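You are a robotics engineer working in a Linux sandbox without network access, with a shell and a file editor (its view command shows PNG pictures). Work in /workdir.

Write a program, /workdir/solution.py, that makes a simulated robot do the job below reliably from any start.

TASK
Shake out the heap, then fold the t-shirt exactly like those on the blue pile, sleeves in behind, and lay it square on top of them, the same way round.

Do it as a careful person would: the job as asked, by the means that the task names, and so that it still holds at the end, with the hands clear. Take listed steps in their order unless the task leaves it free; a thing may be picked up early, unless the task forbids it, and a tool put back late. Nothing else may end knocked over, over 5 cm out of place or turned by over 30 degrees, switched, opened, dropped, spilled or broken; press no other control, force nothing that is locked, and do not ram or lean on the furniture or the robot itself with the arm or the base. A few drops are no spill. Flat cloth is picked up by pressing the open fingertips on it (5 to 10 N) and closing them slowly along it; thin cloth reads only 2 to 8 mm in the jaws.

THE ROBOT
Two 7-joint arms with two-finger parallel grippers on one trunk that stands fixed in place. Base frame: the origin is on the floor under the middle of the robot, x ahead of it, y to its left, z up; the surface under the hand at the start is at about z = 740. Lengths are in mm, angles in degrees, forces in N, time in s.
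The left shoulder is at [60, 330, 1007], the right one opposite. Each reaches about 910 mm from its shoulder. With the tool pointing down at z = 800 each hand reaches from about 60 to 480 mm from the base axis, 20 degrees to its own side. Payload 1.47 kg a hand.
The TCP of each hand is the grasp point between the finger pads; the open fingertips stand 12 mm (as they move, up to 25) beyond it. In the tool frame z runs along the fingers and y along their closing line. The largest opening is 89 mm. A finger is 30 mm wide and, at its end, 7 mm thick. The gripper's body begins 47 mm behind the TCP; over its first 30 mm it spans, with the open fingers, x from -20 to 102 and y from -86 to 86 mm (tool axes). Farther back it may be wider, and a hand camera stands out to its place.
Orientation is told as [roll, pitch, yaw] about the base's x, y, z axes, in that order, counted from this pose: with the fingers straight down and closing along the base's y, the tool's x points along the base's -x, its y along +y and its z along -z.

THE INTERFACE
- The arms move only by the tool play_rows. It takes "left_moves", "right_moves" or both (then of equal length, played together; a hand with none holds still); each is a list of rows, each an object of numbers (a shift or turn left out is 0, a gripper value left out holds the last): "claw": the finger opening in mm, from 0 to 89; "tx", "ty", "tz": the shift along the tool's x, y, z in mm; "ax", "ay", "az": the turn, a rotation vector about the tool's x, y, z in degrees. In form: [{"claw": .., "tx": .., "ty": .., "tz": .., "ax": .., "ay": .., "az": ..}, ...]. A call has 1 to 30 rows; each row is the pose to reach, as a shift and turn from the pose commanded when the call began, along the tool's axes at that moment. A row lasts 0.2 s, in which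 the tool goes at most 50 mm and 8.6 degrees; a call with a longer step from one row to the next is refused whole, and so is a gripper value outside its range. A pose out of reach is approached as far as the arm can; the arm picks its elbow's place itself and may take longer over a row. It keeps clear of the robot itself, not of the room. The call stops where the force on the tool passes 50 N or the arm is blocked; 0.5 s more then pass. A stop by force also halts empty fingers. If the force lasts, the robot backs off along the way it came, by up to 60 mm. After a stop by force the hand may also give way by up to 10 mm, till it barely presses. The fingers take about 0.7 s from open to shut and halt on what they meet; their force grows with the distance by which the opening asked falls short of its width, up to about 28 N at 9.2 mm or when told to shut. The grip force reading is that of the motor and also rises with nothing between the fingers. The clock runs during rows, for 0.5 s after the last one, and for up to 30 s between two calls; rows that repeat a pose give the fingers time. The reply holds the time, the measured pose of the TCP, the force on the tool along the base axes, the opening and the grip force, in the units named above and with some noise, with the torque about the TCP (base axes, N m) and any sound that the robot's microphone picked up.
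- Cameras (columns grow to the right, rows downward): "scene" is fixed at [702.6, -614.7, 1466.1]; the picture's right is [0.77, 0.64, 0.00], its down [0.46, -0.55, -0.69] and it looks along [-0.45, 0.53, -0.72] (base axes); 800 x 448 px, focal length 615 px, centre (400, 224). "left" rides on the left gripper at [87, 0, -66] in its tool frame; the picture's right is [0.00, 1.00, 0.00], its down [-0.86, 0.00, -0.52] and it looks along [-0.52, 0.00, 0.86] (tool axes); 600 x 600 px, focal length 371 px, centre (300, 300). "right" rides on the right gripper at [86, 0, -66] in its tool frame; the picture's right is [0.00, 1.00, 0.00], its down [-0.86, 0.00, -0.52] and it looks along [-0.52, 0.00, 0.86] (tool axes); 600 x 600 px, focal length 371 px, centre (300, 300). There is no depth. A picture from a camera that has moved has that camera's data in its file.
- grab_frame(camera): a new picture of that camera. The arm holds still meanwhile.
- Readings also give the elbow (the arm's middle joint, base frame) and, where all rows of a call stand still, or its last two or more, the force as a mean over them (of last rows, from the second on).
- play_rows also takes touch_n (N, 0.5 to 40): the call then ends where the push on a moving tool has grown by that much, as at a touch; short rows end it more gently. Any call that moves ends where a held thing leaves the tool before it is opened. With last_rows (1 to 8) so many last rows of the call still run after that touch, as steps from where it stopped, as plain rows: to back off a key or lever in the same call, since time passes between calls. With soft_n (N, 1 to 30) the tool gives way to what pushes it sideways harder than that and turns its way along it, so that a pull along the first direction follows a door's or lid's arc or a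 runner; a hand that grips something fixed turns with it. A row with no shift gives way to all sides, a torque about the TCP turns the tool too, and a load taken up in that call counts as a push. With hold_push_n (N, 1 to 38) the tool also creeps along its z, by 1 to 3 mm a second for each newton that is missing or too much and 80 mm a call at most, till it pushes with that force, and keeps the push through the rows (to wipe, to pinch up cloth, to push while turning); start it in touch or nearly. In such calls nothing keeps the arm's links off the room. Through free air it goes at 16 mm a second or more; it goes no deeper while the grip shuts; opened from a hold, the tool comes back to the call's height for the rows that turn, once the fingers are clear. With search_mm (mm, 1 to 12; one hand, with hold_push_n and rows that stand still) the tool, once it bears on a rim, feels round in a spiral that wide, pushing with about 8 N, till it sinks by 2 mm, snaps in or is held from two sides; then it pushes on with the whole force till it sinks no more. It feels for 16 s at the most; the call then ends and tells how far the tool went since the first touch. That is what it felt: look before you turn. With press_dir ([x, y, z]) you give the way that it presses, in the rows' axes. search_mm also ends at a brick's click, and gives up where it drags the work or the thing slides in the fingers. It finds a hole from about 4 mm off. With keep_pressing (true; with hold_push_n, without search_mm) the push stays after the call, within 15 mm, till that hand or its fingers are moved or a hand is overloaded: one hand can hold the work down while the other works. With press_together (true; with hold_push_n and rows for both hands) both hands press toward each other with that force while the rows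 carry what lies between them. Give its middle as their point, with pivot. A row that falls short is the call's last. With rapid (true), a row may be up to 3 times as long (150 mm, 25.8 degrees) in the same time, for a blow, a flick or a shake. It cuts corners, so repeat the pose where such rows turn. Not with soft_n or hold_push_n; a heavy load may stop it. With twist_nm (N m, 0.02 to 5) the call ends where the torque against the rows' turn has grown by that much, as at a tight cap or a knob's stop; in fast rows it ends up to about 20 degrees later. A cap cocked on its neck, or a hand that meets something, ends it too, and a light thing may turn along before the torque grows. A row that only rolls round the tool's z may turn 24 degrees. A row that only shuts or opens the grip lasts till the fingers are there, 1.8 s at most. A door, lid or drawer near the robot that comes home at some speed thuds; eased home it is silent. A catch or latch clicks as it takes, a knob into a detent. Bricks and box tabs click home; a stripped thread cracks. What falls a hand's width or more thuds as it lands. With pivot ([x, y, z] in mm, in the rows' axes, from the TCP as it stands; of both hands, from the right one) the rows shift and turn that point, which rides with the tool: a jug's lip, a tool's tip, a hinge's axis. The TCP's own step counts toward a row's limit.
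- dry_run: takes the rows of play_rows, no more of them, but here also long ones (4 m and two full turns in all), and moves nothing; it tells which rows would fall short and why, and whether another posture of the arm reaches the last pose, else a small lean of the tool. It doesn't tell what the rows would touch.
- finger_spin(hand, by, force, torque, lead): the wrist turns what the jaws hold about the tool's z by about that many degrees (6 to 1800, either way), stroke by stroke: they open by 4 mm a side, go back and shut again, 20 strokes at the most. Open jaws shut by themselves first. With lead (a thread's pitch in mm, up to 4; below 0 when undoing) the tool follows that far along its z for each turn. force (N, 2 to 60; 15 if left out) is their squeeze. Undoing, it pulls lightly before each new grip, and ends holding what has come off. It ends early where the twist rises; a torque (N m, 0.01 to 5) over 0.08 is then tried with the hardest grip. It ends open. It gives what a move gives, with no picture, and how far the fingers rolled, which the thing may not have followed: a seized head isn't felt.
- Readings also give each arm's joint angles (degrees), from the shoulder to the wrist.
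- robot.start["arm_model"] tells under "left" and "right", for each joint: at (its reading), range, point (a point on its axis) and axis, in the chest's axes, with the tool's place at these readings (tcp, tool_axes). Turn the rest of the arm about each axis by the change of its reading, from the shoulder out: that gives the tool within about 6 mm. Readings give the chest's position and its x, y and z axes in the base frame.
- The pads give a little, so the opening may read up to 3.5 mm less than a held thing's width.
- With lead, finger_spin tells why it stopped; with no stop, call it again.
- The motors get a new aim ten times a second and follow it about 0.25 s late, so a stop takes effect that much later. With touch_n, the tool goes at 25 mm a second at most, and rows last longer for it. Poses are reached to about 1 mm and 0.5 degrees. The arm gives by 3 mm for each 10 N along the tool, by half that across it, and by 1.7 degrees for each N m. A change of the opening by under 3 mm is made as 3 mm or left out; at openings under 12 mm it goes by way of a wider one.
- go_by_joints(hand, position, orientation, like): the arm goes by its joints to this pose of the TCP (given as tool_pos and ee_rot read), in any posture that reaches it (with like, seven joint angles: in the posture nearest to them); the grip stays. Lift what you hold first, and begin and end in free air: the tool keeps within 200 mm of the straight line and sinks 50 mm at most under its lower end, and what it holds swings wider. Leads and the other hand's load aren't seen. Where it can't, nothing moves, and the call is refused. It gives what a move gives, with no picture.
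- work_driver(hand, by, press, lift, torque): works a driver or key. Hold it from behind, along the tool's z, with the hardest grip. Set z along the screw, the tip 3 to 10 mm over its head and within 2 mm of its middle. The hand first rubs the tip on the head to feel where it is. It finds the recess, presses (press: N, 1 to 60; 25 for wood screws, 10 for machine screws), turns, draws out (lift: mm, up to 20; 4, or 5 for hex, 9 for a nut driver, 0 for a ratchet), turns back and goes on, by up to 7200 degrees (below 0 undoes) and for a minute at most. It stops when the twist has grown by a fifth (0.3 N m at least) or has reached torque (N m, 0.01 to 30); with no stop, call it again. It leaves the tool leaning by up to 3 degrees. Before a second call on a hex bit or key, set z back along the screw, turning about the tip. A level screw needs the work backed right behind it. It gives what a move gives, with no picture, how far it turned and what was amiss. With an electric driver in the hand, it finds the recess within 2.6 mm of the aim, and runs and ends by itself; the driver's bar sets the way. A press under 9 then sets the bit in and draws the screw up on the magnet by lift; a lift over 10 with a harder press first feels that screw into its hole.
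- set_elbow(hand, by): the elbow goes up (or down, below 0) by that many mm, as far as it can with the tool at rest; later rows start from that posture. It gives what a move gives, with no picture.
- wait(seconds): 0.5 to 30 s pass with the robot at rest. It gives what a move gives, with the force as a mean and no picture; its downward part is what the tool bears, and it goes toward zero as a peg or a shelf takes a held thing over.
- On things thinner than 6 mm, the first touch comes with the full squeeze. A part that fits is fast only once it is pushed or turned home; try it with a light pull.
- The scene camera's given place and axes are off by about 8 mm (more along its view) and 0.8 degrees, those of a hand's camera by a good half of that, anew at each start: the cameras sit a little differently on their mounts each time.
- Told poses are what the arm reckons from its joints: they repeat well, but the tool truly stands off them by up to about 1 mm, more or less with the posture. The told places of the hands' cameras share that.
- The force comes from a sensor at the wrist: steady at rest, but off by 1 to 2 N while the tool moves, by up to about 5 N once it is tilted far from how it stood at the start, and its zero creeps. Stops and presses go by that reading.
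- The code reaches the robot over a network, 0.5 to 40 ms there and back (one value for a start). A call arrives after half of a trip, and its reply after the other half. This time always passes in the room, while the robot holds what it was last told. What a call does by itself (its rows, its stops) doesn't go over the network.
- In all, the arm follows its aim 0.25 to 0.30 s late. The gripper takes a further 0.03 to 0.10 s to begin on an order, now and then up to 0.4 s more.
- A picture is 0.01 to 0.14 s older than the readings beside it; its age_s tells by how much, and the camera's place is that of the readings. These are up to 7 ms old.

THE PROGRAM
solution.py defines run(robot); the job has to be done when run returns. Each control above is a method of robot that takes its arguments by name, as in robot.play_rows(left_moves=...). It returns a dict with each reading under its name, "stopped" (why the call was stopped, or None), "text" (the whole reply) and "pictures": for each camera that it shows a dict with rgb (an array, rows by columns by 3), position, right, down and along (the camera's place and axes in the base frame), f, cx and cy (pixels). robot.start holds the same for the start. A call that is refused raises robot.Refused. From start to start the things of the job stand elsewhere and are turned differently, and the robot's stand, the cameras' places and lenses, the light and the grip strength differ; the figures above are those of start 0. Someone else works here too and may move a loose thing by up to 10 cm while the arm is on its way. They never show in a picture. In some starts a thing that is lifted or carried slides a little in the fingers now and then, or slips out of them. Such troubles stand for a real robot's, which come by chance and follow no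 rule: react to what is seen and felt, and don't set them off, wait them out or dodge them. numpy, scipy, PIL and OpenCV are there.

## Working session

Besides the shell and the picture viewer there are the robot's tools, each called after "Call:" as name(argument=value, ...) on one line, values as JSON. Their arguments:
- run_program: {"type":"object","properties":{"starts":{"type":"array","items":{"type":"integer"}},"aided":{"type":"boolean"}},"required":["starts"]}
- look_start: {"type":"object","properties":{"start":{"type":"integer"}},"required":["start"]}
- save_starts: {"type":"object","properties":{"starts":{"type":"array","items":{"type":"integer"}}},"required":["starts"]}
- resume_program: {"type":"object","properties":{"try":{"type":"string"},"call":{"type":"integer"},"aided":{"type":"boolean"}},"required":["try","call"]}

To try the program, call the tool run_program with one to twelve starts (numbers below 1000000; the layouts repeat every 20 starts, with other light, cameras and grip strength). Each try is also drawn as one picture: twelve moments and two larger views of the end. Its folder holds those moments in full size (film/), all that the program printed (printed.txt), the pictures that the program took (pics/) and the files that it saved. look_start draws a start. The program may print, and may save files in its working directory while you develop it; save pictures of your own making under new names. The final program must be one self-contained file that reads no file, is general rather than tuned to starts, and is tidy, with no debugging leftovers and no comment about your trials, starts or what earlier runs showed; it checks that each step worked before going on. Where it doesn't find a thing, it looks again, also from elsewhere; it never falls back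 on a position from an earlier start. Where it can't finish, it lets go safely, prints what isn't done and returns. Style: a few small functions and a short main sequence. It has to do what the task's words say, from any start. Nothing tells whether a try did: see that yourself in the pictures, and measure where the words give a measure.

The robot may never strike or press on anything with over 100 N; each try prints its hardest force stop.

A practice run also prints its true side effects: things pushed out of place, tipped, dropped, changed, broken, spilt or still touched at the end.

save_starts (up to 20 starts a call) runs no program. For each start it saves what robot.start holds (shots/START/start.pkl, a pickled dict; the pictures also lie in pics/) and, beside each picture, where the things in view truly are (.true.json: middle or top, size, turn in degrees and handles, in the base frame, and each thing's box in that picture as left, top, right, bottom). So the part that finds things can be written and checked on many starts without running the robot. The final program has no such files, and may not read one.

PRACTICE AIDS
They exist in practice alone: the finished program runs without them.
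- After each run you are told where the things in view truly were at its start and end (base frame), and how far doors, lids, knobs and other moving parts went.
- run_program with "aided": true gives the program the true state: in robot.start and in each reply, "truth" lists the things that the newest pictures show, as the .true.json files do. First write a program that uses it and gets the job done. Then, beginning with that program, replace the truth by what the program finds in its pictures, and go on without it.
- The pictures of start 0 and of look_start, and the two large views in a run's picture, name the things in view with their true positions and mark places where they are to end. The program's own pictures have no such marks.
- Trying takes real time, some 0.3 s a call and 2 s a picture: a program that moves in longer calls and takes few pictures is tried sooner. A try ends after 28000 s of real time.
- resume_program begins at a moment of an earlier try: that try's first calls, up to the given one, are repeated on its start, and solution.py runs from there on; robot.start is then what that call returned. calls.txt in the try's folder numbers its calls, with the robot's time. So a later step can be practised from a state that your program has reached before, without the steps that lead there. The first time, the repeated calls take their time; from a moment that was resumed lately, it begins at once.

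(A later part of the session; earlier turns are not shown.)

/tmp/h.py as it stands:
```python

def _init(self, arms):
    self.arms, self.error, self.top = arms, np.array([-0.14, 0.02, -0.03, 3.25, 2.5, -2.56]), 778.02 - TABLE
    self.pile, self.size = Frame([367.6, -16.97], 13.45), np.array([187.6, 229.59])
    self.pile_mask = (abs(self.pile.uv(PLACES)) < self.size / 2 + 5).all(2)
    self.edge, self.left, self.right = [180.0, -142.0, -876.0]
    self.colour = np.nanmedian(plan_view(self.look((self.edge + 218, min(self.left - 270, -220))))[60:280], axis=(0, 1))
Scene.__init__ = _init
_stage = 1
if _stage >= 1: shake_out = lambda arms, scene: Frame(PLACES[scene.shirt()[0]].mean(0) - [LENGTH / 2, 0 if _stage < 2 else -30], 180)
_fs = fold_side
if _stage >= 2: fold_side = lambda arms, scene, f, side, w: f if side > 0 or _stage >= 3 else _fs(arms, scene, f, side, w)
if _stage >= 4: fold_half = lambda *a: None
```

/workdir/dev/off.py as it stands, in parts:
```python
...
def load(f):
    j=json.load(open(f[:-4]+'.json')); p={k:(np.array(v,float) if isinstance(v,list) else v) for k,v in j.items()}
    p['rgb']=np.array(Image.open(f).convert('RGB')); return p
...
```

```bash
cd /workdir; ls; ls -d */ | head; ls runs 2>/dev/null | tail -30; cat dev/stages.py; cat dev/res.py; cat dev/summ.py; nproc; free -g
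```

```text
dev
pics
runs
shots
solution.py
start0
dev/
pics/
runs/
shots/
start0/
025_start3
026_start3
027_start3
028_start3
029_start3
030_start3
031_start20
031_start21
031_start22
031_start23
031_start24
031_start25
031_start26
031_start27
031_start28
031_start29
031_start30
031_start31
032_start32
032_start33
032_start34
032_start35
032_start36
032_start37
032_start38
032_start39
032_start40
032_start42
032_start46
032_start47
"""usage: stages.py run starts... -> rows: before left fold, after left fold, before right fold, strip, package, end"""
import sys,re,subprocess,glob
from PIL import Image, ImageDraw
run=sys.argv[1]; rows=sys.argv[2].split(','); S=sys.argv[3:]
sc=min(1900/len(S)/460,0.9); W=int(460*sc); HH={'p':330,'e':380}
M=Image.new('RGB',(W*len(S),sum(int(HH.get(r,500)*sc) for r in rows)))
for c,s in enumerate(S):
    d=f'runs/{run}_start{s}'; L=open(d+'/log.txt').read().splitlines(); last=None; F={}; yc=-300; pile=None
    for l in L:
        m=re.match(r'#(\d+) look',l)
        if m: last=int(m[1])
        n=[float(x) for x in re.findall(r"-?\d+\.?\d*",l)]
        if l.startswith('open'): F={}
        if l.startswith('side 1'): F.setdefault('o',(last,n[1],n[2])); F['l']=(last,n[1],n[2])
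        if l.startswith('side -1'): F.setdefault('a',(last,n[1],n[2]-40)); F['r']=(last,n[1],n[2]-40)
        if l.startswith('box'):
            if n[4]>330: F.setdefault('s',(last,n[0]-n[4]/2,n[1]))
            else: F['p']=(last,n[0]-n[4]/2-30,n[1])
        if l.startswith('pile?'): pile=n
        if l.startswith('CHECK'): F['e']=(last,pile[0]-160,pile[1])
    y=0
    for r in rows:
        h=HH.get(r,500)
        if r in F:
            k,x0,yc=F[r]; x0-=30
            i=Image.open(f'{d}/raw_{k:03d}.png').crop((int((yc-230+950)/2),int((x0-150)/2),int((yc+230+950)/2),int((x0+h-150)/2))).resize((W,int(h*sc)),Image.LANCZOS)
            ImageDraw.Draw(i).text((3,3),f'{s}/{k}',fill=(255,255,0)); M.paste(i,(c*W,y))
        y+=int(h*sc)
M.save('/tmp/m.png')
"""usage: res.py run stage  -> writes /tmp/h.py, a harness that rebuilds the Scene from that run's log"""
import sys, re, ast
run, stage = sys.argv[1:3]
L = open(f"/workdir/runs/{run}/log.txt").read().splitlines()
def nums(l): return [float(x) for x in re.findall(r"-?\d+\.?\d*", l)]
cal = nums(next(l for l in L if l.startswith("calibration")))[1:]
k = next(i for i, l in enumerate(L) if l.startswith("room"))
pile = nums([l for l in L[:k] if l.startswith("pile?")][-1]); room = nums(L[k])
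open("/tmp/h.py", "w").write(f'''
def _init(self, arms):
    self.arms, self.error, self.top = arms, np.array({cal[:6]}), {cal[8]} - TABLE
    self.pile, self.size = Frame({pile[:2]}, {pile[2]}), np.array({pile[3:5]})
    self.pile_mask = (abs(self.pile.uv(PLACES)) < self.size / 2 + 5).all(2)
    self.edge, self.left, self.right = {room}
    self.colour = np.nanmedian(plan_view(self.look((self.edge + 218, min(self.left - 270, -220))))[60:280], axis=(0, 1))
Scene.__init__ = _init
_stage = {stage}
if _stage >= 1: shake_out = lambda arms, scene: Frame(PLACES[scene.shirt()[0]].mean(0) - [LENGTH / 2, 0 if _stage < 2 else -30], 180)
_fs = fold_side
if _stage >= 2: fold_side = lambda arms, scene, f, side, w: f if side > 0 or _stage >= 3 else _fs(arms, scene, f, side, w)
if _stage >= 4: fold_half = lambda *a: None
''')
import sys,glob,re
for d in sorted(glob.glob(f'/workdir/runs/{sys.argv[1]}_start*'),key=lambda d:int(d.split('start')[1])):
    L=open(d+'/log.txt').read().splitlines()
    seq=[]
    for l in L:
        if l.startswith('STATE'): w=l.split(); seq.append({'None':'-','string':'s','stretch':'S','restretch':'R','hem':'H','mishap':'!'}.get(w[1],w[1])+('' if w[2]=='False' else '^'))
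        if l.startswith('SPAN'): seq.append('(%d)'%float(l.split()[1]))
        if l.startswith('fold '): seq.append(' F')
        if l.startswith('RESTART'): seq.append(' || ')
    print(d.split('/')[-1],''.join(seq))
    for l in L:
        if re.match(r'VAR|UNTW|MISHAP|RESTART|MISSED|CHECK|RESULT|Traceback|\w*Error|SHORT|box',l): print('    ',l.replace('.0,',',').replace('.0]',']')[:230])
2
               total        used        free      shared  buff/cache   available
Mem:               3           0           3           0           0           3
Swap:              0           0           0
```

View /workdir/start0/pics/000_scene.png

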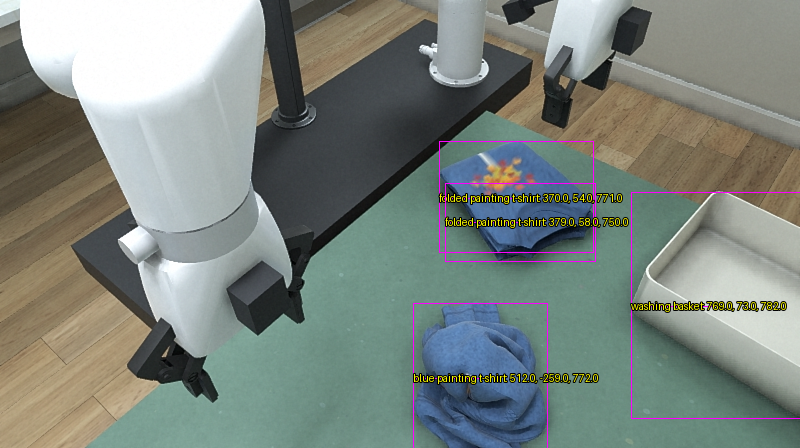

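```bash
cd /workdir; python3 dev/summ.py 031; python3 dev/stages.py 031 o,l,r,s,p,e 20 21 22 23 24 25 26 27 28 29 30 31
```

```text
031_start20 -ss(361)H!!!!!!!!!!!!!!!!!!!! || 
     MISHAP a part of the shirt is out of the left hand's reach
     MISHAP a part of the shirt is out of the left hand's reach
     MISHAP a part of the shirt is out of the left hand's reach
     MISHAP a part of the shirt is out of the left hand's reach
     MISHAP a part of the shirt is out of the left hand's reach
     MISHAP a part of the shirt is out of the left hand's reach
     MISHAP a part of the shirt is out of the left hand's reach
     MISHAP a part of the shirt is out of the left hand's reach
     MISHAP a part of the shirt is out of the left hand's reach
     MISHAP a part of the shirt is out of the left hand's reach
     MISHAP a part of the shirt is out of the left hand's reach
     MISHAP a part of the shirt is out of the left hand's reach
     MISHAP a part of the shirt is out of the left hand's reach
     MISHAP a part of the shirt is out of the left hand's reach
     MISHAP a part of the shirt is out of the left hand's reach
     MISHAP a part of the shirt is out of the left hand's reach
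     MISHAP a part of the shirt is out of the left hand's reach
     MISHAP a part of the shirt is out of the left hand's reach
     MISHAP a part of the shirt is out of the left hand's reach
     MISHAP a part of the shirt is out of the left hand's reach
     MISHAP a part of the shirt is out of the left hand's reach
     RESTART the shirt does not come to lie open
031_start21 -s(517)S(451)R(295)H^s(458)S^(439)R^s^(438)S(277)H^s(457)S^(451)R(289) F F || 
     box [441.3, -279.84] 176.63 [196.84, 438.07] 0.91 [[82, 97], [91, 98], [85, 98], [91, 96], [94, 93], [97, 90], [96, 82]]
     box [335.64, -275.39] 172.57 [202.55, 223.5] 0.87 [[101, 79], [99, 99], [100, 95]]
     CHECK 164.59 [-259.13, -108.22] [122.46, 234.57] 795 [-15.87, 39.09] [189.07, 231.6]
     RESULT {'corners': [[77, 110], [105, -61], [-97, -80], [-104, 88]], 'neck': [15, -85], 'own': [[-46, -74], [79, -72], [12, -3], [-91, -15]], 'top': 823, 'est': [[-3, -0], -2]}
     RESTART the shirt does not lie square on the pile
031_start22 -ss(453)S(327)Hs(473)S(292)H(296)Hs(475)S(282)H!!!!!!!!!!!! || 
     MISHAP a part of the shirt is out of the left hand's reach
     MISHAP a part of the shirt is out of the left hand's reach
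     MISHAP a part of the shirt is out of the left hand's reach
     MISHAP a part of the shirt is out of the left hand's reach
     MISHAP a part of the shirt is out of the left hand's reach
     MISHAP a part of the shirt is out of the left hand's reach
     MISHAP a part of the shirt is out of the left hand's reach
     MISHAP a part of the shirt is out of the left hand's reach
     MISHAP a part of the shirt is out of the left hand's reach
     MISHAP a part of the shirt is out of the left hand's reach
     MISHAP a part of the shirt is out of the left hand's reach
     MISHAP a part of the shirt is out of the left hand's reach
     MISHAP a part of the shirt is out of the left hand's reach
     RESTART the shirt does not come to lie open
031_start23 -s(448)S^(420)R(280) F F
     box [455.69, -275.61] 182.7 [185.26, 435.28] 0.95 [[91, 90], [91, 93], [91, 92], [92, 92], [89, 92], [88, 93], [90, 91]]
     box [365, -278] 180.0 [192, 210] 0.94 [[92, 94], [96, 96], [92, 92]]
     CHECK 15.44 [-110.57, -117.58] [107.49, 110.11] 613 [-11.83, -1.7] [190.26, 231.96]
     RESULT {'corners': [[-94, 85], [79, 79], [99, -110], [-86, -120]], 'neck': [-7, -118], 'own': [[-76, -92], [82, -88], [19, -54], [-91, -51]], 'top': 820, 'est': [[-2, -6], -2]}
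031_start24 -s(501)S(466)R(298)H^s^(488)S^(421)R(303)H(297)Hs(472)S(280)R(318)Hs(470)S(280)H(295)Hs(477)S(266)H!!! || 
     MISHAP a part of the shirt is out of the left hand's reach
     MISHAP a part of the shirt is out of the left hand's reach
     MISHAP a part of the shirt is out of the left hand's reach
     MISHAP a part of the shirt is out of the left hand's reach
     RESTART the shirt does not come to lie open
031_start25 -s(495)S(466)R(272)H^s^(493)S^(436)R(285) F F
     box [445.35, -227.93] 173.45 [172.64, 424.88] 0.86 [[64, 86], [59, 78], [73, 70], [82, 77], [86, 82], [86, 84], [85, 86]]
     box [352.1, -208.18] 171.97 [177.04, 211.09] 0.92 [[89, 89], [84, 85], [82, 87]]
     CHECK 14.52 [-93.71, -130.05] [98.27, 107.27] 634 [3.51, 2.42] [190.49, 231.05]
     RESULT {'corners': [[-80, 83], [68, 94], [93, -99], [-69, -129]], 'neck': [6, -117], 'own': [[-58, -98], [69, -65], [49, -17], [-33, -38]], 'top': 821, 'est': [[-5, -0], -1]}
031_start26 -ss(483)S(330)Hs(481)S(439)R(304)H(292)Hs(480)S(293)H(305)Hs(519)S!s(500)S^(466)R(304)!s(430)S^!^ || 
     MISHAP a part of the shirt is out of the left hand's reach
     SHORT ['left hand out of reach, approached as far as the arm can: row 6 (row 6: the arm would meet the other arm; short by 22.0 mm and 2.0 degrees)'] [[86.7, 11.1, -18.4, 59.8, 3.2, 103, -20.4], [89.8, 48.6, -163.7, 105.1, 14.3, 1
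     MISHAP a hand fell short of its aim
     MISHAP stopped in row 1 (right hand): the held thing left the tool; the commanded pose is now the measured one
     MISHAP stopped in row 1 (right hand): the force on the tool passed its limit at 50 N (the readings are from after the stop); the commanded pose is now the measured one
     RESTART the shirt does not come to lie open
031_start27 -s(483)S^(470)R(276) F || 
     RESTART the shirt does not lie straight for folding
031_start28 -ss(450)S(290)H^s^(418)S(292) F F
     box [446.73, -276.69] 178.74 [189.29, 435.85] 0.92 [[79, 93], [92, 94], [94, 91], [95, 93], [92, 94], [91, 91], [83, 90]]
     box [346.8, -279.94] 178.98 [193.4, 211.57] 0.94 [[97, 87], [96, 92], [95, 95]]
     CHECK 9.0 [-105, -114] [103, 106] 643 [-9.09, 15.52] [188, 230]
     RESULT {'corners': [[-98, 87], [81, 97], [93, -95], [-71, -117]], 'neck': [-3, -106], 'own': [[-37, -70], [70, -73], [6, -15], [-1, -54]], 'top': 825, 'est': [[-1, -1], -1]}
031_start29 -s(505)S^(494)R(288) F || 
     RESTART the shirt does not lie straight for folding
031_start30 -s(472)S(292)H^s^s(440)S(334)H(357)H^(460)Rs^(477)S^(399)R(286) F F || 
     box [433.66, -277.28] 176.36 [179.91, 435.26] 0.91 [[81, 90], [84, 81], [84, 78], [88, 84], [90, 87], [89, 89], [87, 90]]
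     box [325.68, -270.85] 173.66 [183.76, 215.56] 0.94 [[85, 87], [91, 87], [91, 89]]
     CHECK 99.91 [-146.81, -215.23] [91.08, 120.27] 600 [-7.39, 33.25] [187.75, 230.65]
     RESULT {'corners': [[-96, 108], [71, 110], [70, -78], [-93, -89]], 'neck': [-18, -82], 'own': [[-53, -79], [34, -73], [4, 35], [-38, 18]], 'top': 826, 'est': [[-7, 3], -2]}
     RESTART the shirt does not lie square on the pile
031_start31 -s(500)S(454)R(297)H^s^(424)S(284) F F || 
     box [442, -274] 180.0 [196, 432] 0.94 [[90, 94], [98, 98], [94, 98], [96, 98], [96, 96], [92, 94], [86, 90]]
     box [339, -275] 180.0 [198, 214] 0.93 [[91, 95], [99, 99], [95, 97]]
     CHECK 104.06 [-199.07, -167.97] [107.38, 114.37] 656 [-4.19, 29.96] [190.02, 230.3]
     RESULT {'corners': [[-102, 85], [86, 101], [96, -87], [-69, -104]], 'neck': [1, -103], 'own': [[-46, -84], [59, -80], [40, 10], [-43, -20]], 'top': 822, 'est': [[-5, -1], -2]}
     RESTART the shirt does not lie square on the pile
```

```bash
cd /workdir; python3 dev/summ.py 032; grep -h "^side\|^fold" runs/032_start3[2459]/log.txt
```

```text
032_start32 -ss(472)S(468)H!!s(496)S(293) F F
     VAR {'h': 28, 'back': 30, 'claws': [0, 16, 24, 32, 32, 32]}
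     MISHAP stopped in row 1 (right hand): the force on the tool passed its limit at 50 N (the readings are from after the stop); the commanded pose is now the measured one
     MISHAP stopped in row 1 (right hand): the force on the tool passed its limit at 50 N (the readings are from after the stop); the commanded pose is now the measured one
     box [444.59, -277.5] 183.14 [187.94, 439.97] 0.92 [[90, 81], [89, 94], [89, 90], [92, 89], [93, 92], [93, 94], [94, 94]]
     box [353.92, -280.36] 181.02 [186.9, 217.86] 0.92 [[93, 91], [91, 93], [92, 93]]
     CHECK 15.0 [-94, -116] [98, 130] 755 [-7.54, 21.35] [186, 230]
     RESULT {'corners': [[81, 117], [69, -94], [-95, -106], [-96, 103]], 'neck': [-9, -108], 'own': [[-44, -71], [52, -33], [7, -7], [-32, 2]], 'top': 823, 'est': [[-4, 1], -1]}
032_start33 -ss(467)S(322)H^s^(408)S^s^(479)S(444)Rs(480) || 
     VAR {'h': 18, 'back': 24, 'claws': [0, 14, 22, 30, 38, 44]}
     RESTART the shirt does not come to lie open
032_start34 -ss(450)S(342)R^s(441)S^(326)R(271)H(280)H(281) F F || 
     VAR {'h': 28, 'back': 12, 'claws': [0, 14, 18, 22, 22, 22]}
     box [458.41, -248.03] 175.24 [191, 418.72] 0.88 [[83, 84], [84, 84], [87, 81], [92, 85], [95, 92], [95, 95], [96, 95]]
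     MISSED
     box [466.26, -256.63] 177.27 [197.78, 412.87] 0.86 [[99, 67], [95, 72], [95, 80], [96, 85], [98, 90], [97, 93], [83, 97]]
     MISSED
     box [474.97, -260.75] 177.97 [201.66, 414.3] 0.84 [[101, 65], [97, 71], [95, 79], [97, 83], [100, 89], [98, 93], [84, 101]]
     RESTART the fingers did not get hold of the shirt
032_start35 -s^(496)S(406)Rs(487)S(295) F F || 
     VAR {'h': 28, 'back': 30, 'claws': [0, 16, 24, 32, 32, 32]}
     box [457.97, -277.29] 173.83 [196.8, 437.02] 0.91 [[87, 97], [92, 93], [94, 96], [97, 97], [97, 98], [94, 97], [92, 95]]
     MISSED
     box [476.07, -277.79] 175.12 [198.35, 431.65] 0.91 [[86, 98], [89, 97], [94, 99], [97, 99], [98, 98], [95, 97], [94, 99]]
     UNTWIST left [111, 43.7, -161.7, 130.4, 16.9, 82.7, -25.5]
     UNTWISTED left [9, -49.3, -28.4, 129.8, -24.3, 86.1, 17.4]
     box [393.07, -268.46] 177.4 [208.42, 234.85] 0.89 [[77, 104], [104, 103], [103, 104], [95, 103]]
     CHECK 29.04 [-104.34, -131.88] [124.63, 128.56] 623 [36.21, 15.97] [191.18, 232.61]
     RESULT {'corners': [[-104, 109], [93, 117], [121, -99], [-67, -119]], 'neck': [63, -113], 'own': [[-69, -28], [94, -47], [43, -18], [-51, -54]], 'top': 814, 'est': [[-2, -4], -2]}
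     RESTART the shirt does not lie square on the pile
032_start36 -s^(433)S^(502)Rsss^s^(420)S^s^(435)S(290) || 
     VAR {'h': 18, 'back': 24, 'claws': [0, 14, 22, 30, 38, 44]}
     RESTART the shirt does not come to lie open
032_start37 -s(471)S^(469)R(289) F F || 
     VAR {'h': 28, 'back': 12, 'claws': [0, 14, 18, 22, 22, 22]}
     box [463, -290] 180.0 [200, 450] 0.9 [[96, 96], [96, 96], [94, 98], [98, 100], [100, 100], [94, 100], [82, 98]]
     MISSED
     box [471.08, -301.72] 183.43 [226.35, 443.48] 0.88 [[112, 112], [110, 112], [108, 113], [112, 112], [113, 105], [105, 99], [92, 93]]
     RESTART a fold did not come out at the size of those on the pile
032_start38 -ss(431)S(353)Hs(483)S(285) F F || 
     VAR {'h': 28, 'back': 30, 'claws': [0, 16, 24, 32, 32, 32]}
     box [481.2, -225.75] 174.81 [181.43, 432.58] 0.86 [[57, 87], [68, 78], [76, 75], [85, 84], [90, 88], [91, 90], [85, 89]]
     UNTWIST right [-55.7, -9.4, 87.1, 57.4, -1.2, 106, 32.3]
     UNTWISTED right [11.6, 1.6, 36.3, 56.9, -16.5, 107.5, 40.8]
     box [389.45, -217.43] 172.87 [175.63, 221.53] 0.91 [[86, 86], [88, 88], [88, 87]]
     CHECK 17.61 [-111.99, -117.06] [93.72, 129.14] 706 [39.01, 29.79] [188.74, 230.3]
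     RESULT {'corners': [[-87, 109], [77, 120], [93, -99], [-116, -50]], 'neck': [61, -95], 'own': [[-105, -48], [37, -34], [24, -12], [-18, -36]], 'top': 827, 'est': [[-3, 3], -1]}
     RESTART the shirt does not lie square on the pile
032_start39 -s(456)S^(446)R^!^s(466)S(302)H^s(456)S^(304) F F
     VAR {'h': 18, 'back': 24, 'claws': [0, 14, 22, 30, 38, 44]}
     MISHAP stopped in row 1 (right hand): the force on the tool passed its limit at 50 N (the readings are from after the stop); the commanded pose is now the measured one
     box [461.91, -281.61] 175.7 [193.98, 439.63] 0.9 [[85, 97], [88, 92], [92, 92], [97, 95], [96, 94], [94, 94], [92, 96]]
     UNTWIST left [111.6, 44, -162.1, 130.8, 16.5, 82.4, -25.3]
     UNTWISTED left [8.9, -49.5, -28.4, 130, -24.1, 85.9, 17.3]
     box [377.65, -270.78] 177.9 [200.57, 224.39] 0.9 [[87, 100], [100, 98], [97, 98]]
     UNTWIST right [-55.9, -26.5, 86.1, 80.9, 15.3, 83.6, 34.4]
     UNTWISTED right [42.8, 3.4, 12.1, 81.4, -17.2, 83.7, 55.1]
     CHECK 22.54 [-117.78, -124.27] [113.68, 118.47] 620 [23.97, 14] [190.49, 231.9]
     RESULT {'corners': [[85, 104], [112, -95], [-88, -117], [-94, 104]], 'neck': [49, -112], 'own': [[-67, -34], [66, -58], [62, -11], [6, -63]], 'top': 819, 'est': [[-2, -2], -1]}
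032_start40 -ss(427)S(333)R^s^(475)S^(322)R(308)H(301)H(311)H || 
     VAR {'h': 28, 'back': 12, 'claws': [0, 14, 18, 22, 22, 22]}
     RESTART the shirt does not come to lie open
032_start42 -ss(473)S(308)Hs(483)S(288) F F
     VAR {'h': 18, 'back': 24, 'claws': [0, 14, 22, 30, 38, 44]}
     box [452.59, -256.48] 180.82 [183.75, 428.73] 0.9 [[87, 83], [88, 72], [89, 79], [91, 84], [92, 87], [89, 89], [92, 90]]
     box [373.75, -255.51] 183.18 [200.25, 237.19] 0.86 [[91, 97], [95, 95], [100, 99], [86, 98]]
     UNTWIST right [-48.9, -30.4, 80.2, 82.2, 18.8, 85.6, 36.2]
     UNTWISTED right [32.6, 2.3, 27.9, 82.6, -18.6, 85.4, 60.5]
     CHECK 23.1 [-106.67, -124.85] [118.4, 127.35] 700 [22.37, -1.4] [190.6, 231.85]
     RESULT {'corners': [[-89, 108], [87, 111], [73, -117], [-86, -110]], 'neck': [32, -120], 'own': [[-100, -34], [101, -31], [-10, -57], [-21, -77]], 'top': 821, 'est': [[-5, -0], -2]}
032_start46 -ss(448)S(347)Hs(478)S(288) F F
     VAR {'h': 28, 'back': 12, 'claws': [0, 14, 18, 22, 22, 22]}
     box [445, -275] 180.0 [194, 438] 0.94 [[95, 93], [93, 93], [93, 93], [97, 95], [97, 97], [97, 93], [95, 89]]
     box [358.67, -275.53] 181.08 [206.15, 223.21] 0.91 [[103, 103], [102, 94], [97, 100]]
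     CHECK 19.48 [-102.89, -125.28] [114.23, 121.3] 696 [12.25, 13.61] [189.5, 232.29]
     RESULT {'corners': [[-99, 99], [91, 113], [108, -95], [-90, -113]], 'neck': [19, -113], 'own': [[-70, -52], [80, -49], [51, -20], [-57, -18]], 'top': 818, 'est': [[-3, 1], 0]}
032_start47 -s(462)S^(475)R^s^(432)S^s^(463)S^s^(489)S(443)R(305) || 
     VAR {'h': 28, 'back': 30, 'claws': [0, 16, 24, 32, 32, 32]}
     RESTART the shirt does not come to lie open
side 1 [212.81, -319.75] 182.16 5.76 [146, 191, 192, 188, 159, 159, 159, 158, 159, 161]
side 1 [214.07, -322.14] 182.65 6.38 [148, 159, 165, 171, 155, 156, 157, 159, 160, 162]
fold 1 {'left': [153.67, 406.78], 'right': [148.6, 114]} [211.53, -267.19]
side -1 [227.16, -292.97] 186.73 6.39 [148, 201, 220, 196, 158, 158, 157, 155, 155, 154]
side -1 [228.89, -294.96] 186.67 4.2 [146, 150, 145, 140, 140, 145, 147, 148, 151, 152]
fold -1 {'left': [130.43, 114], 'right': [145.12, 397.96]} [228.89, -294.96]
side 1 [255.0, -216.37] 173.32 9.59 [165, 180, 181, 172, 158, 156, 156, 156, 157, 127]
side 1 [252.49, -211.39] 172.89 10.66 [155, 166, 164, 161, 155, 155, 156, 157, 157, 129]
fold 1 {'left': [149.03, 375.53], 'right': [148.27, 114]} [252.49, -211.39]
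side -1 [251.94, -247.28] 180.4 4.43 [153, 183, 177, 162, 148, 150, 155, 157, 163, 159]
side -1 [251.99, -246.26] 180.08 4.13 [148, 164, 158, 142, 144, 150, 152, 156, 162, 156]
fold -1 {'left': [145.89, 114], 'right': [154.26, 373.85]} [251.99, -246.26]
side 1 [223.02, -304.12] 179.58 4.27 [144, 183, 197, 199, 160, 158, 158, 161, 159, 163]
side 1 [225.3, -293.37] 177.86 15.74 [115, 121, 122, 128, 135, 141, 144, 150, 161, 169]
fold 1 {'left': [160.51, 396.48], 'right': [106.24, 114]} [226.6, -258.39]
side -1 [240.9, -253.17] 176.34 4.88 [160, 222, 220, 224, 177, 170, 166, 161, 157, 150]
side -1 [241.07, -256.15] 176.26 5.55 [145, 147, 148, 148, 149, 151, 152, 153, 153, 151]
fold -1 {'left': [132.27, 114], 'right': [142.34, 411.94]} [241.07, -256.15]
side 1 [221.77, -324.11] 181.05 5.55 [149, 189, 206, 201, 159, 160, 159, 158, 160, 159]
side 1 [222.69, -322.39] 178.54 18.87 [138, 141, 141, 141, 146, 151, 154, 155, 166, 181]
fold 1 {'left': [172.8, 400.37], 'right': [125.28, 114]} [224.21, -262.41]
side -1 [243.8, -269.35] 179.55 9.06 [150, 200, 202, 203, 163, 159, 155, 148, 144, 142]
side -1 [243.75, -274.81] 179.42 5.14 [139, 136, 142, 136, 137, 135, 140, 140, 138, 137]
fold -1 {'left': [126.01, 114], 'right': [129.19, 415.51]} [243.75, -274.81]
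```

View /tmp/m.png

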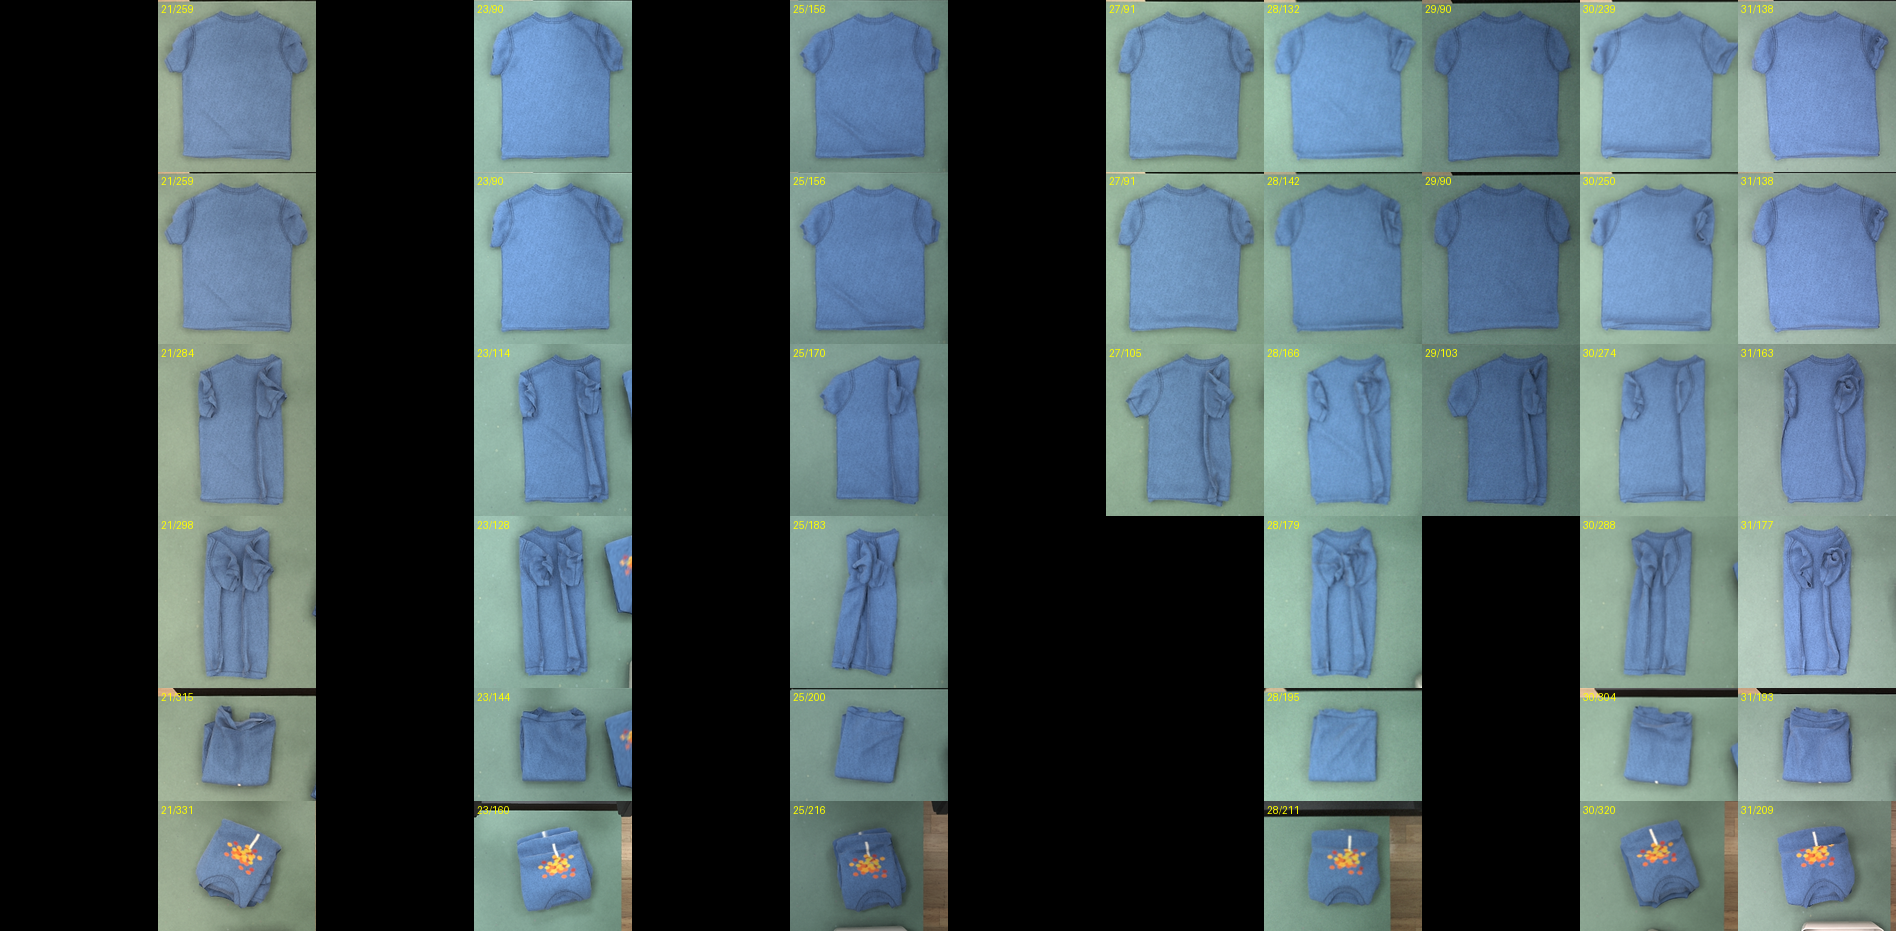

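```bash
cd /workdir; python3 dev/stages.py 032 o,l,a,r,s,p,e 32 34 35 37 38 39 42 46
```

```text
(no output)
```

View /tmp/m.png

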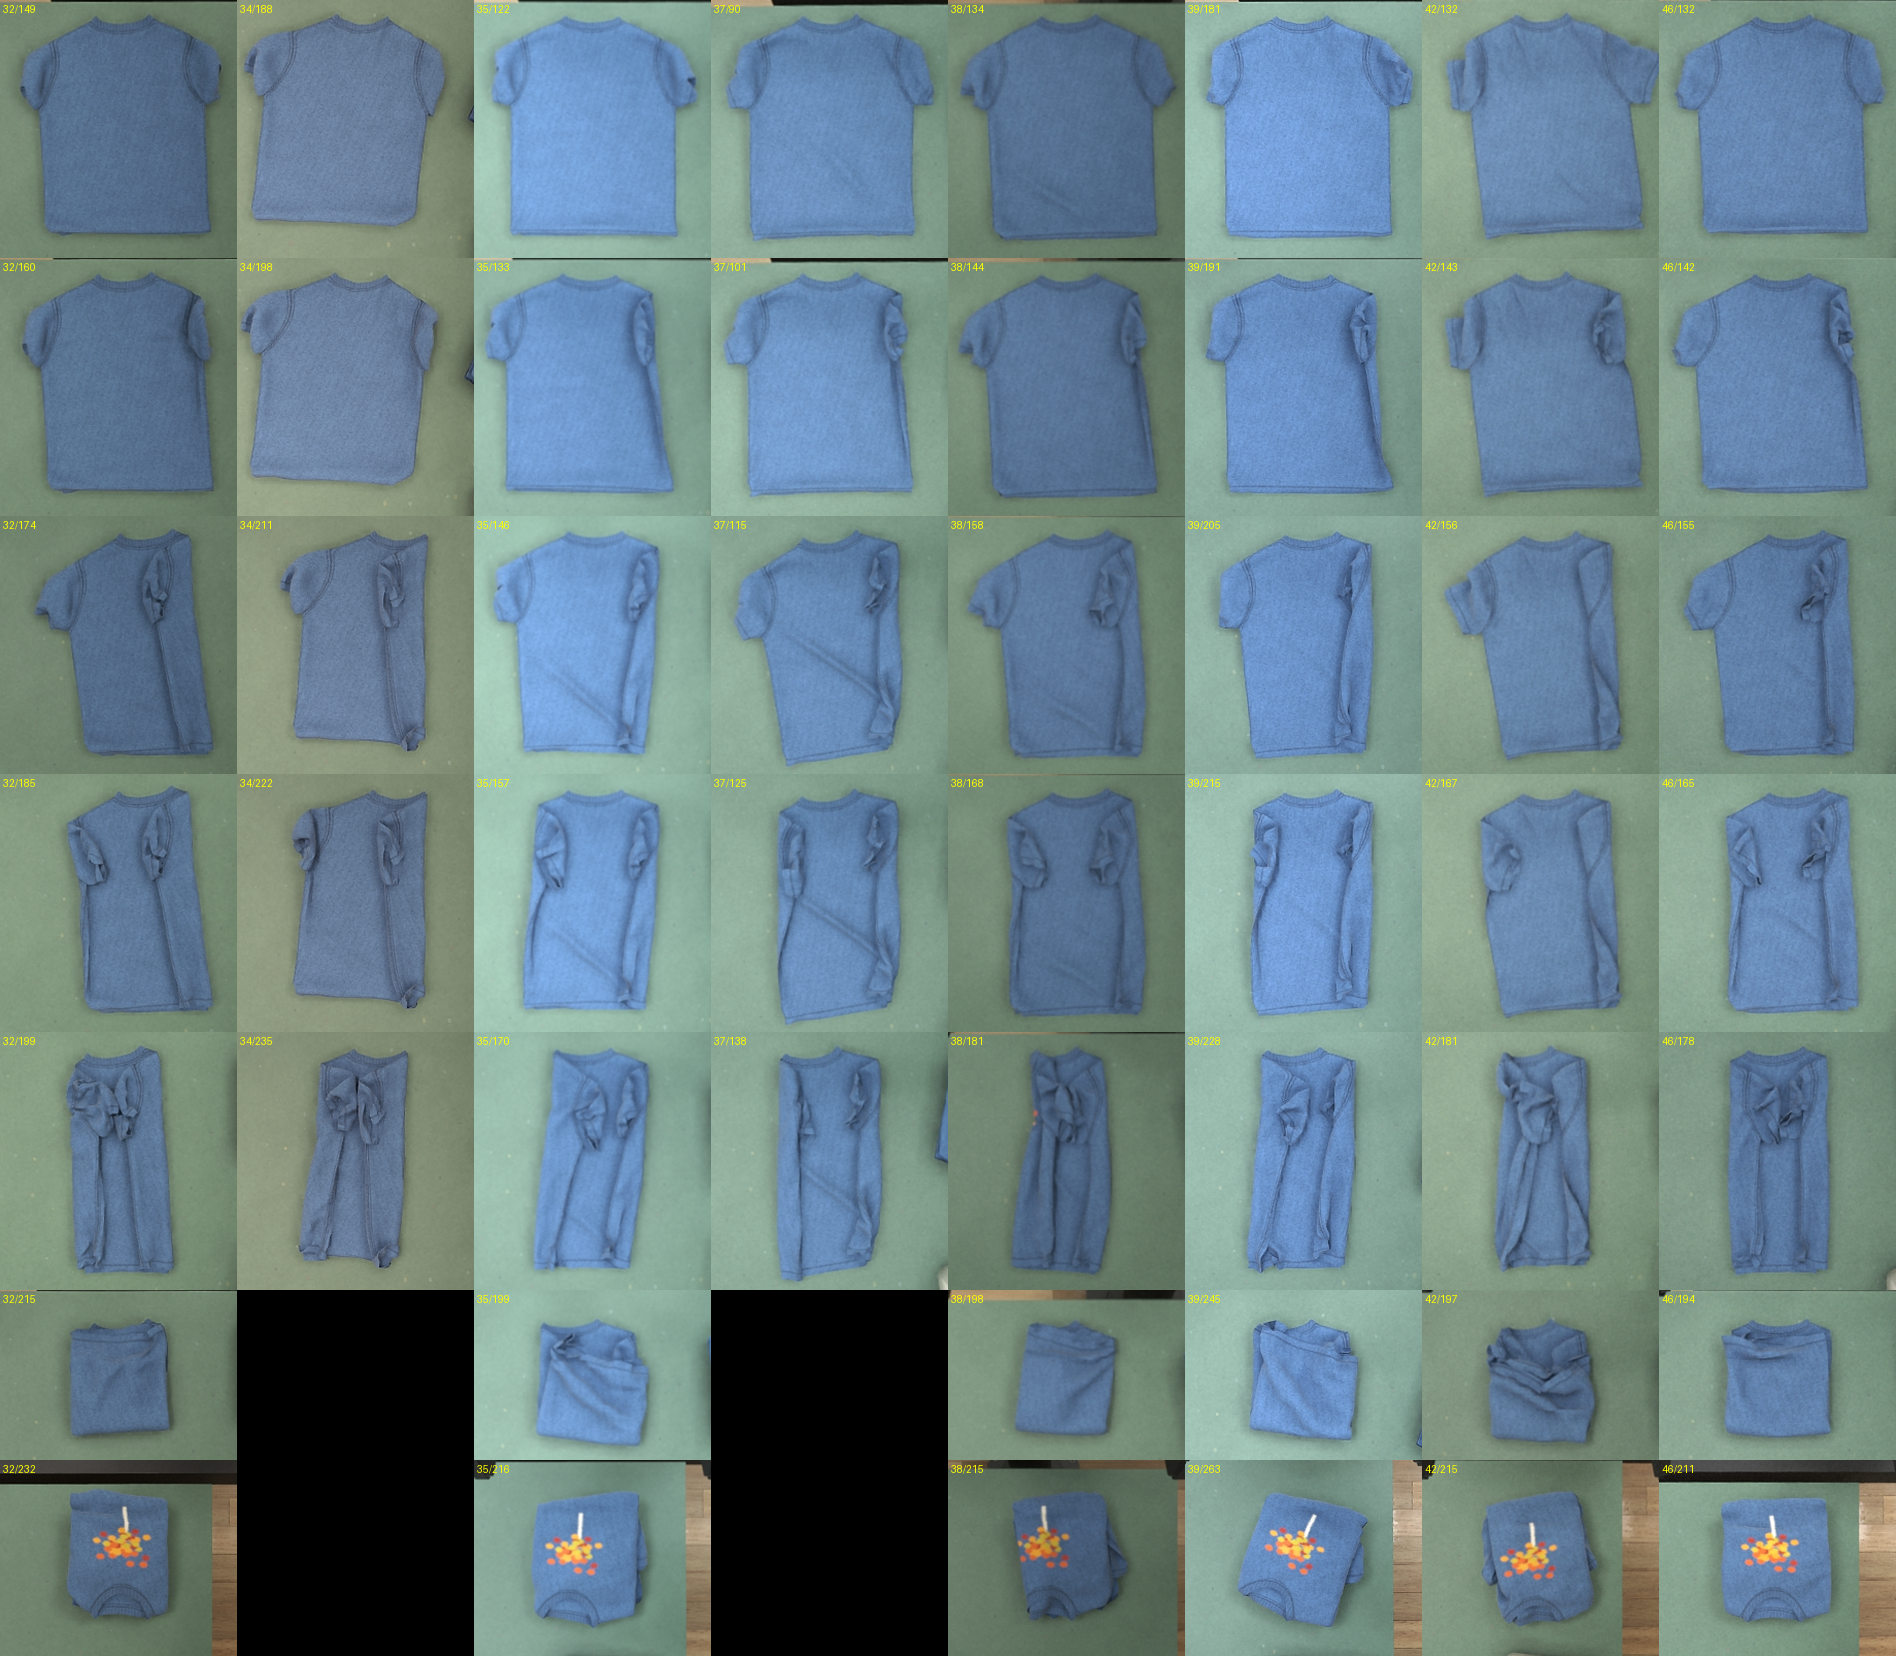

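```bash
cd /workdir; python3 -c "
import pickle,glob,numpy as np
f=sorted(glob.glob('shots/*/start.pkl'))[0]
s=pickle.load(open(f,'rb'))
import pprint
for h in ('left',):
    m=s['arm_model'][h]
    pprint.pprint(m)
"; grep -B6 "passed its limit" runs/032_start32/log.txt | cut -c1-260 | head -30; grep -B5 "passed its limit" runs/032_start39/log.txt | cut -c1-260 | head; grep -h "^room\|^pile?" runs/031_start*/log.txt runs/032_start*/log.txt | grep -B1 room | grep -v "^--" | paste - - | cut -c1-120
```

```text
{'at': [33.73, 10.06, 7.54, 93.34, -1.32, 76.75, -138.44],
 'axis': [[0.0, 0.0, -1.0],
          [0.5553, 0.8317, 0.0],
          [-0.1453, 0.097, -0.9846],
          [0.6579, 0.7527, -0.0229],
          [-0.7292, 0.6444, 0.2304],
          [0.6621, 0.7494, -0.0005],
          [0.0012, -0.0004, 1.0]],
 'point': [[60.0, 330.0, 0.0],
           [60.0, 330.0, 0.0],
           [102.6, 301.6, 288.5],
           [141.4, 267.4, 279.4],
           [405.7, 36.2, 275.9],
           [405.7, 36.2, 275.9],
           [462.5, -14.0, 178.8]],
 'range': [[-175.0, 175.0],
           [-116.0, 118.0],
           [-175.0, 175.0],
           [-3.0, 181.0],
           [-175.0, 175.0],
           [-95.0, 178.0],
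           [-175.0, 175.0]],
 'slides': [False, False, False, False, False, False, False],
 'tcp': [462.4, -14.0, 29.0],
 'tool_axes': [[-1.0, -0.0018, 0.0013],
               [-0.0018, 1.0, 0.0004],
               [-0.0012, 0.0004, -1.0]]}
hem 1.01
STATE hem False [[567.0, -322.0], 179, 150]
HEM side -1 -198.96 81
#80 [680s 173]  claw50  | r [261, -544, 84] F[0.3, -0.3, 0.8] w49.6 g0 j68
#81 [680s 174]   | r [264, -544, 45] F[0.3, -0.1, 0.5] w49.6 g0 j68
#82 [687s 177] touch_n stopped in row 2 (right hand): touch; the commanded pose now l | r [265, -545, -2] F[-0.5, 0.1, 1.9] w49.6 g0 j67
#83 [693s 178] hold_push_n press_dir claw0 stopped in row 1 (right hand): the force on the tool passed its limit at 50 N (the readings are from after the | r [265, -544, 0] F[0.2, -0.4, 0.4] w5.8 g9 j66
MISHAP stopped in row 1 (right hand): the force on the tool passed its limit at 50 N (the readings are from after the stop); the commanded pose is now the measured one
--
#87 [704s 185]  claw89  | r [399, -325, 565] F[0.7, -0.3, -0.1] w89.0 g0 j2
#88 look [[[568.0, -473.0, 742.0], [576.0, -168.0, 748.0], [303.0, -79.0, 750.0], [257.0, -557.0, 744.0]], [343.0, -324.0, 746.0], 0.74, 764.0]
STATE mishap False None
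#89 [708s 189]  claw50  | r [261, -545, 85] F[0.3, 0.1, 0.4] w49.9 g0 j68
#90 [709s 190]   | r [265, -545, 45] F[-0.1, -0.2, 0.0] w49.9 g0 j67
#91 [715s 192] touch_n stopped in row 2 (right hand): touch; the commanded pose now l | r [264, -545, -2] F[-0.4, -0.2, 1.6] w49.9 g1 j65
#92 [720s 193] hold_push_n press_dir claw0 stopped in row 1 (right hand): the force on the tool passed its limit at 50 N (the readings are from after the | r [265, -546, 0] F[1.0, -0.4, 0.4] w4.8 g18 j66
MISHAP stopped in row 1 (right hand): the force on the tool passed its limit at 50 N (the readings are from after the stop); the commanded pose is now the measured one
STATE restretch True [[522.0, -334.0], 185, 146]
HEM side -1 -218.8 341
#71 [726s 157]  claw50  | r [291, -573, 85] F[-0.2, -0.2, 0.1] w50.0 g0 j68
#72 [727s 158]   | r [292, -571, 45] F[0.0, -0.2, -0.6] w50.0 g0 j66
#73 [733s 160] touch_n stopped in row 2 (right hand): touch; the commanded pose now l | r [292, -571, -2] F[-0.5, -0.3, 1.4] w50.0 g0 j61
#74 [740s 161] hold_push_n press_dir claw0 stopped in row 1 (right hand): the force on the tool passed its limit at 50 N (the readings are from after the | r [291, -572, 0] F[-0.1, 0.5, 1.4] w3.5 g28 j62
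MISHAP stopped in row 1 (right hand): the force on the tool passed its limit at 50 N (the readings are from after the stop); the commanded pose is now the measured one
pile? [372.44, 55.84] -24.94 [182.44, 223.94] 0.89	room 184.0 -80.0 -830.0
pile? [422.02, 52.81] -19.98 [179.24, 220.6] 0.9	room 182.0 -78.0 -782.0
pile? [400.36, 78.79] 5.95 [181.43, 222.42] 0.89	room 188.0 -38.0 -822.0
pile? [375.69, -18.69] 12.7 [179.99, 222.01] 0.85	room 192.0 -146.0 -872.0
pile? [435.26, 170.4] -15.46 [182.55, 224.42] 0.87	room 188.0 42.0 -724.0
pile? [435.92, 125.87] 12.53 [180.27, 221.05] 0.87	room 184.0 2.0 -776.0
pile? [352.16, 79.71] 4.97 [178.2, 220.65] 0.89	room 186.0 -60.0 -826.0
pile? [376.0, 40.0] 26.57 [177.1, 220.03] 0.89	room 182.0 -100.0 -824.0
pile? [348.0, 99.0] -0.0 [178.0, 220.0] 0.84	room 182.0 -62.0 -836.0
pile? [388.53, 66.49] 25.46 [177.73, 220.64] 0.88	room 178.0 -72.0 -834.0
pile? [400.7, 45.9] 18.43 [177.72, 221.36] 0.88	room 178.0 -84.0 -830.0
pile? [480.71, 65.81] 11.07 [180.11, 220.3] 0.89	room 186.0 -56.0 -778.0
pile? [344.0, 50.0] -0.0 [176.0, 220.0] 0.91	room 180.0 -56.0 -830.0
pile? [465.43, 149.44] 4.86 [179.86, 221.62] 0.89	room 286.0 -42.0 -780.0
pile? [573.0, 349.0] -0.0 [106.0, 298.0] 0.97	room 190.0 -16.0 -772.0
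pile? [401.04, 51.05] 4.97 [180.71, 222.64] 0.84	room 190.0 -64.0 -826.0
pile? [395.09, 8.02] -14.62 [180.31, 221.04] 0.88	room 186.0 -118.0 -826.0
pile? [373.64, 11.85] -7.28 [176.82, 218.23] 0.89	room 182.0 -104.0 -830.0
pile? [426.58, 112.46] 11.07 [178.78, 220.3] 0.89	room 234.0 -8.0 -728.0
pile? [438.51, 58.96] -15.78 [180.45, 221.79] 0.89	room 188.0 -70.0 -828.0
pile? [371.02, 56.3] -24.34 [179.79, 220.71] 0.89	room 180.0 -78.0 -828.0
pile? [398.73, 77.41] 6.34 [180.67, 222.19] 0.89	room 186.0 -38.0 -828.0
pile? [348.62, 78.25] 5.95 [179.82, 222.01] 0.89	room 182.0 -62.0 -832.0
pile? [377.37, 36.85] 27.12 [177.4, 219.43] 0.87	room 184.0 -104.0 -832.0
```

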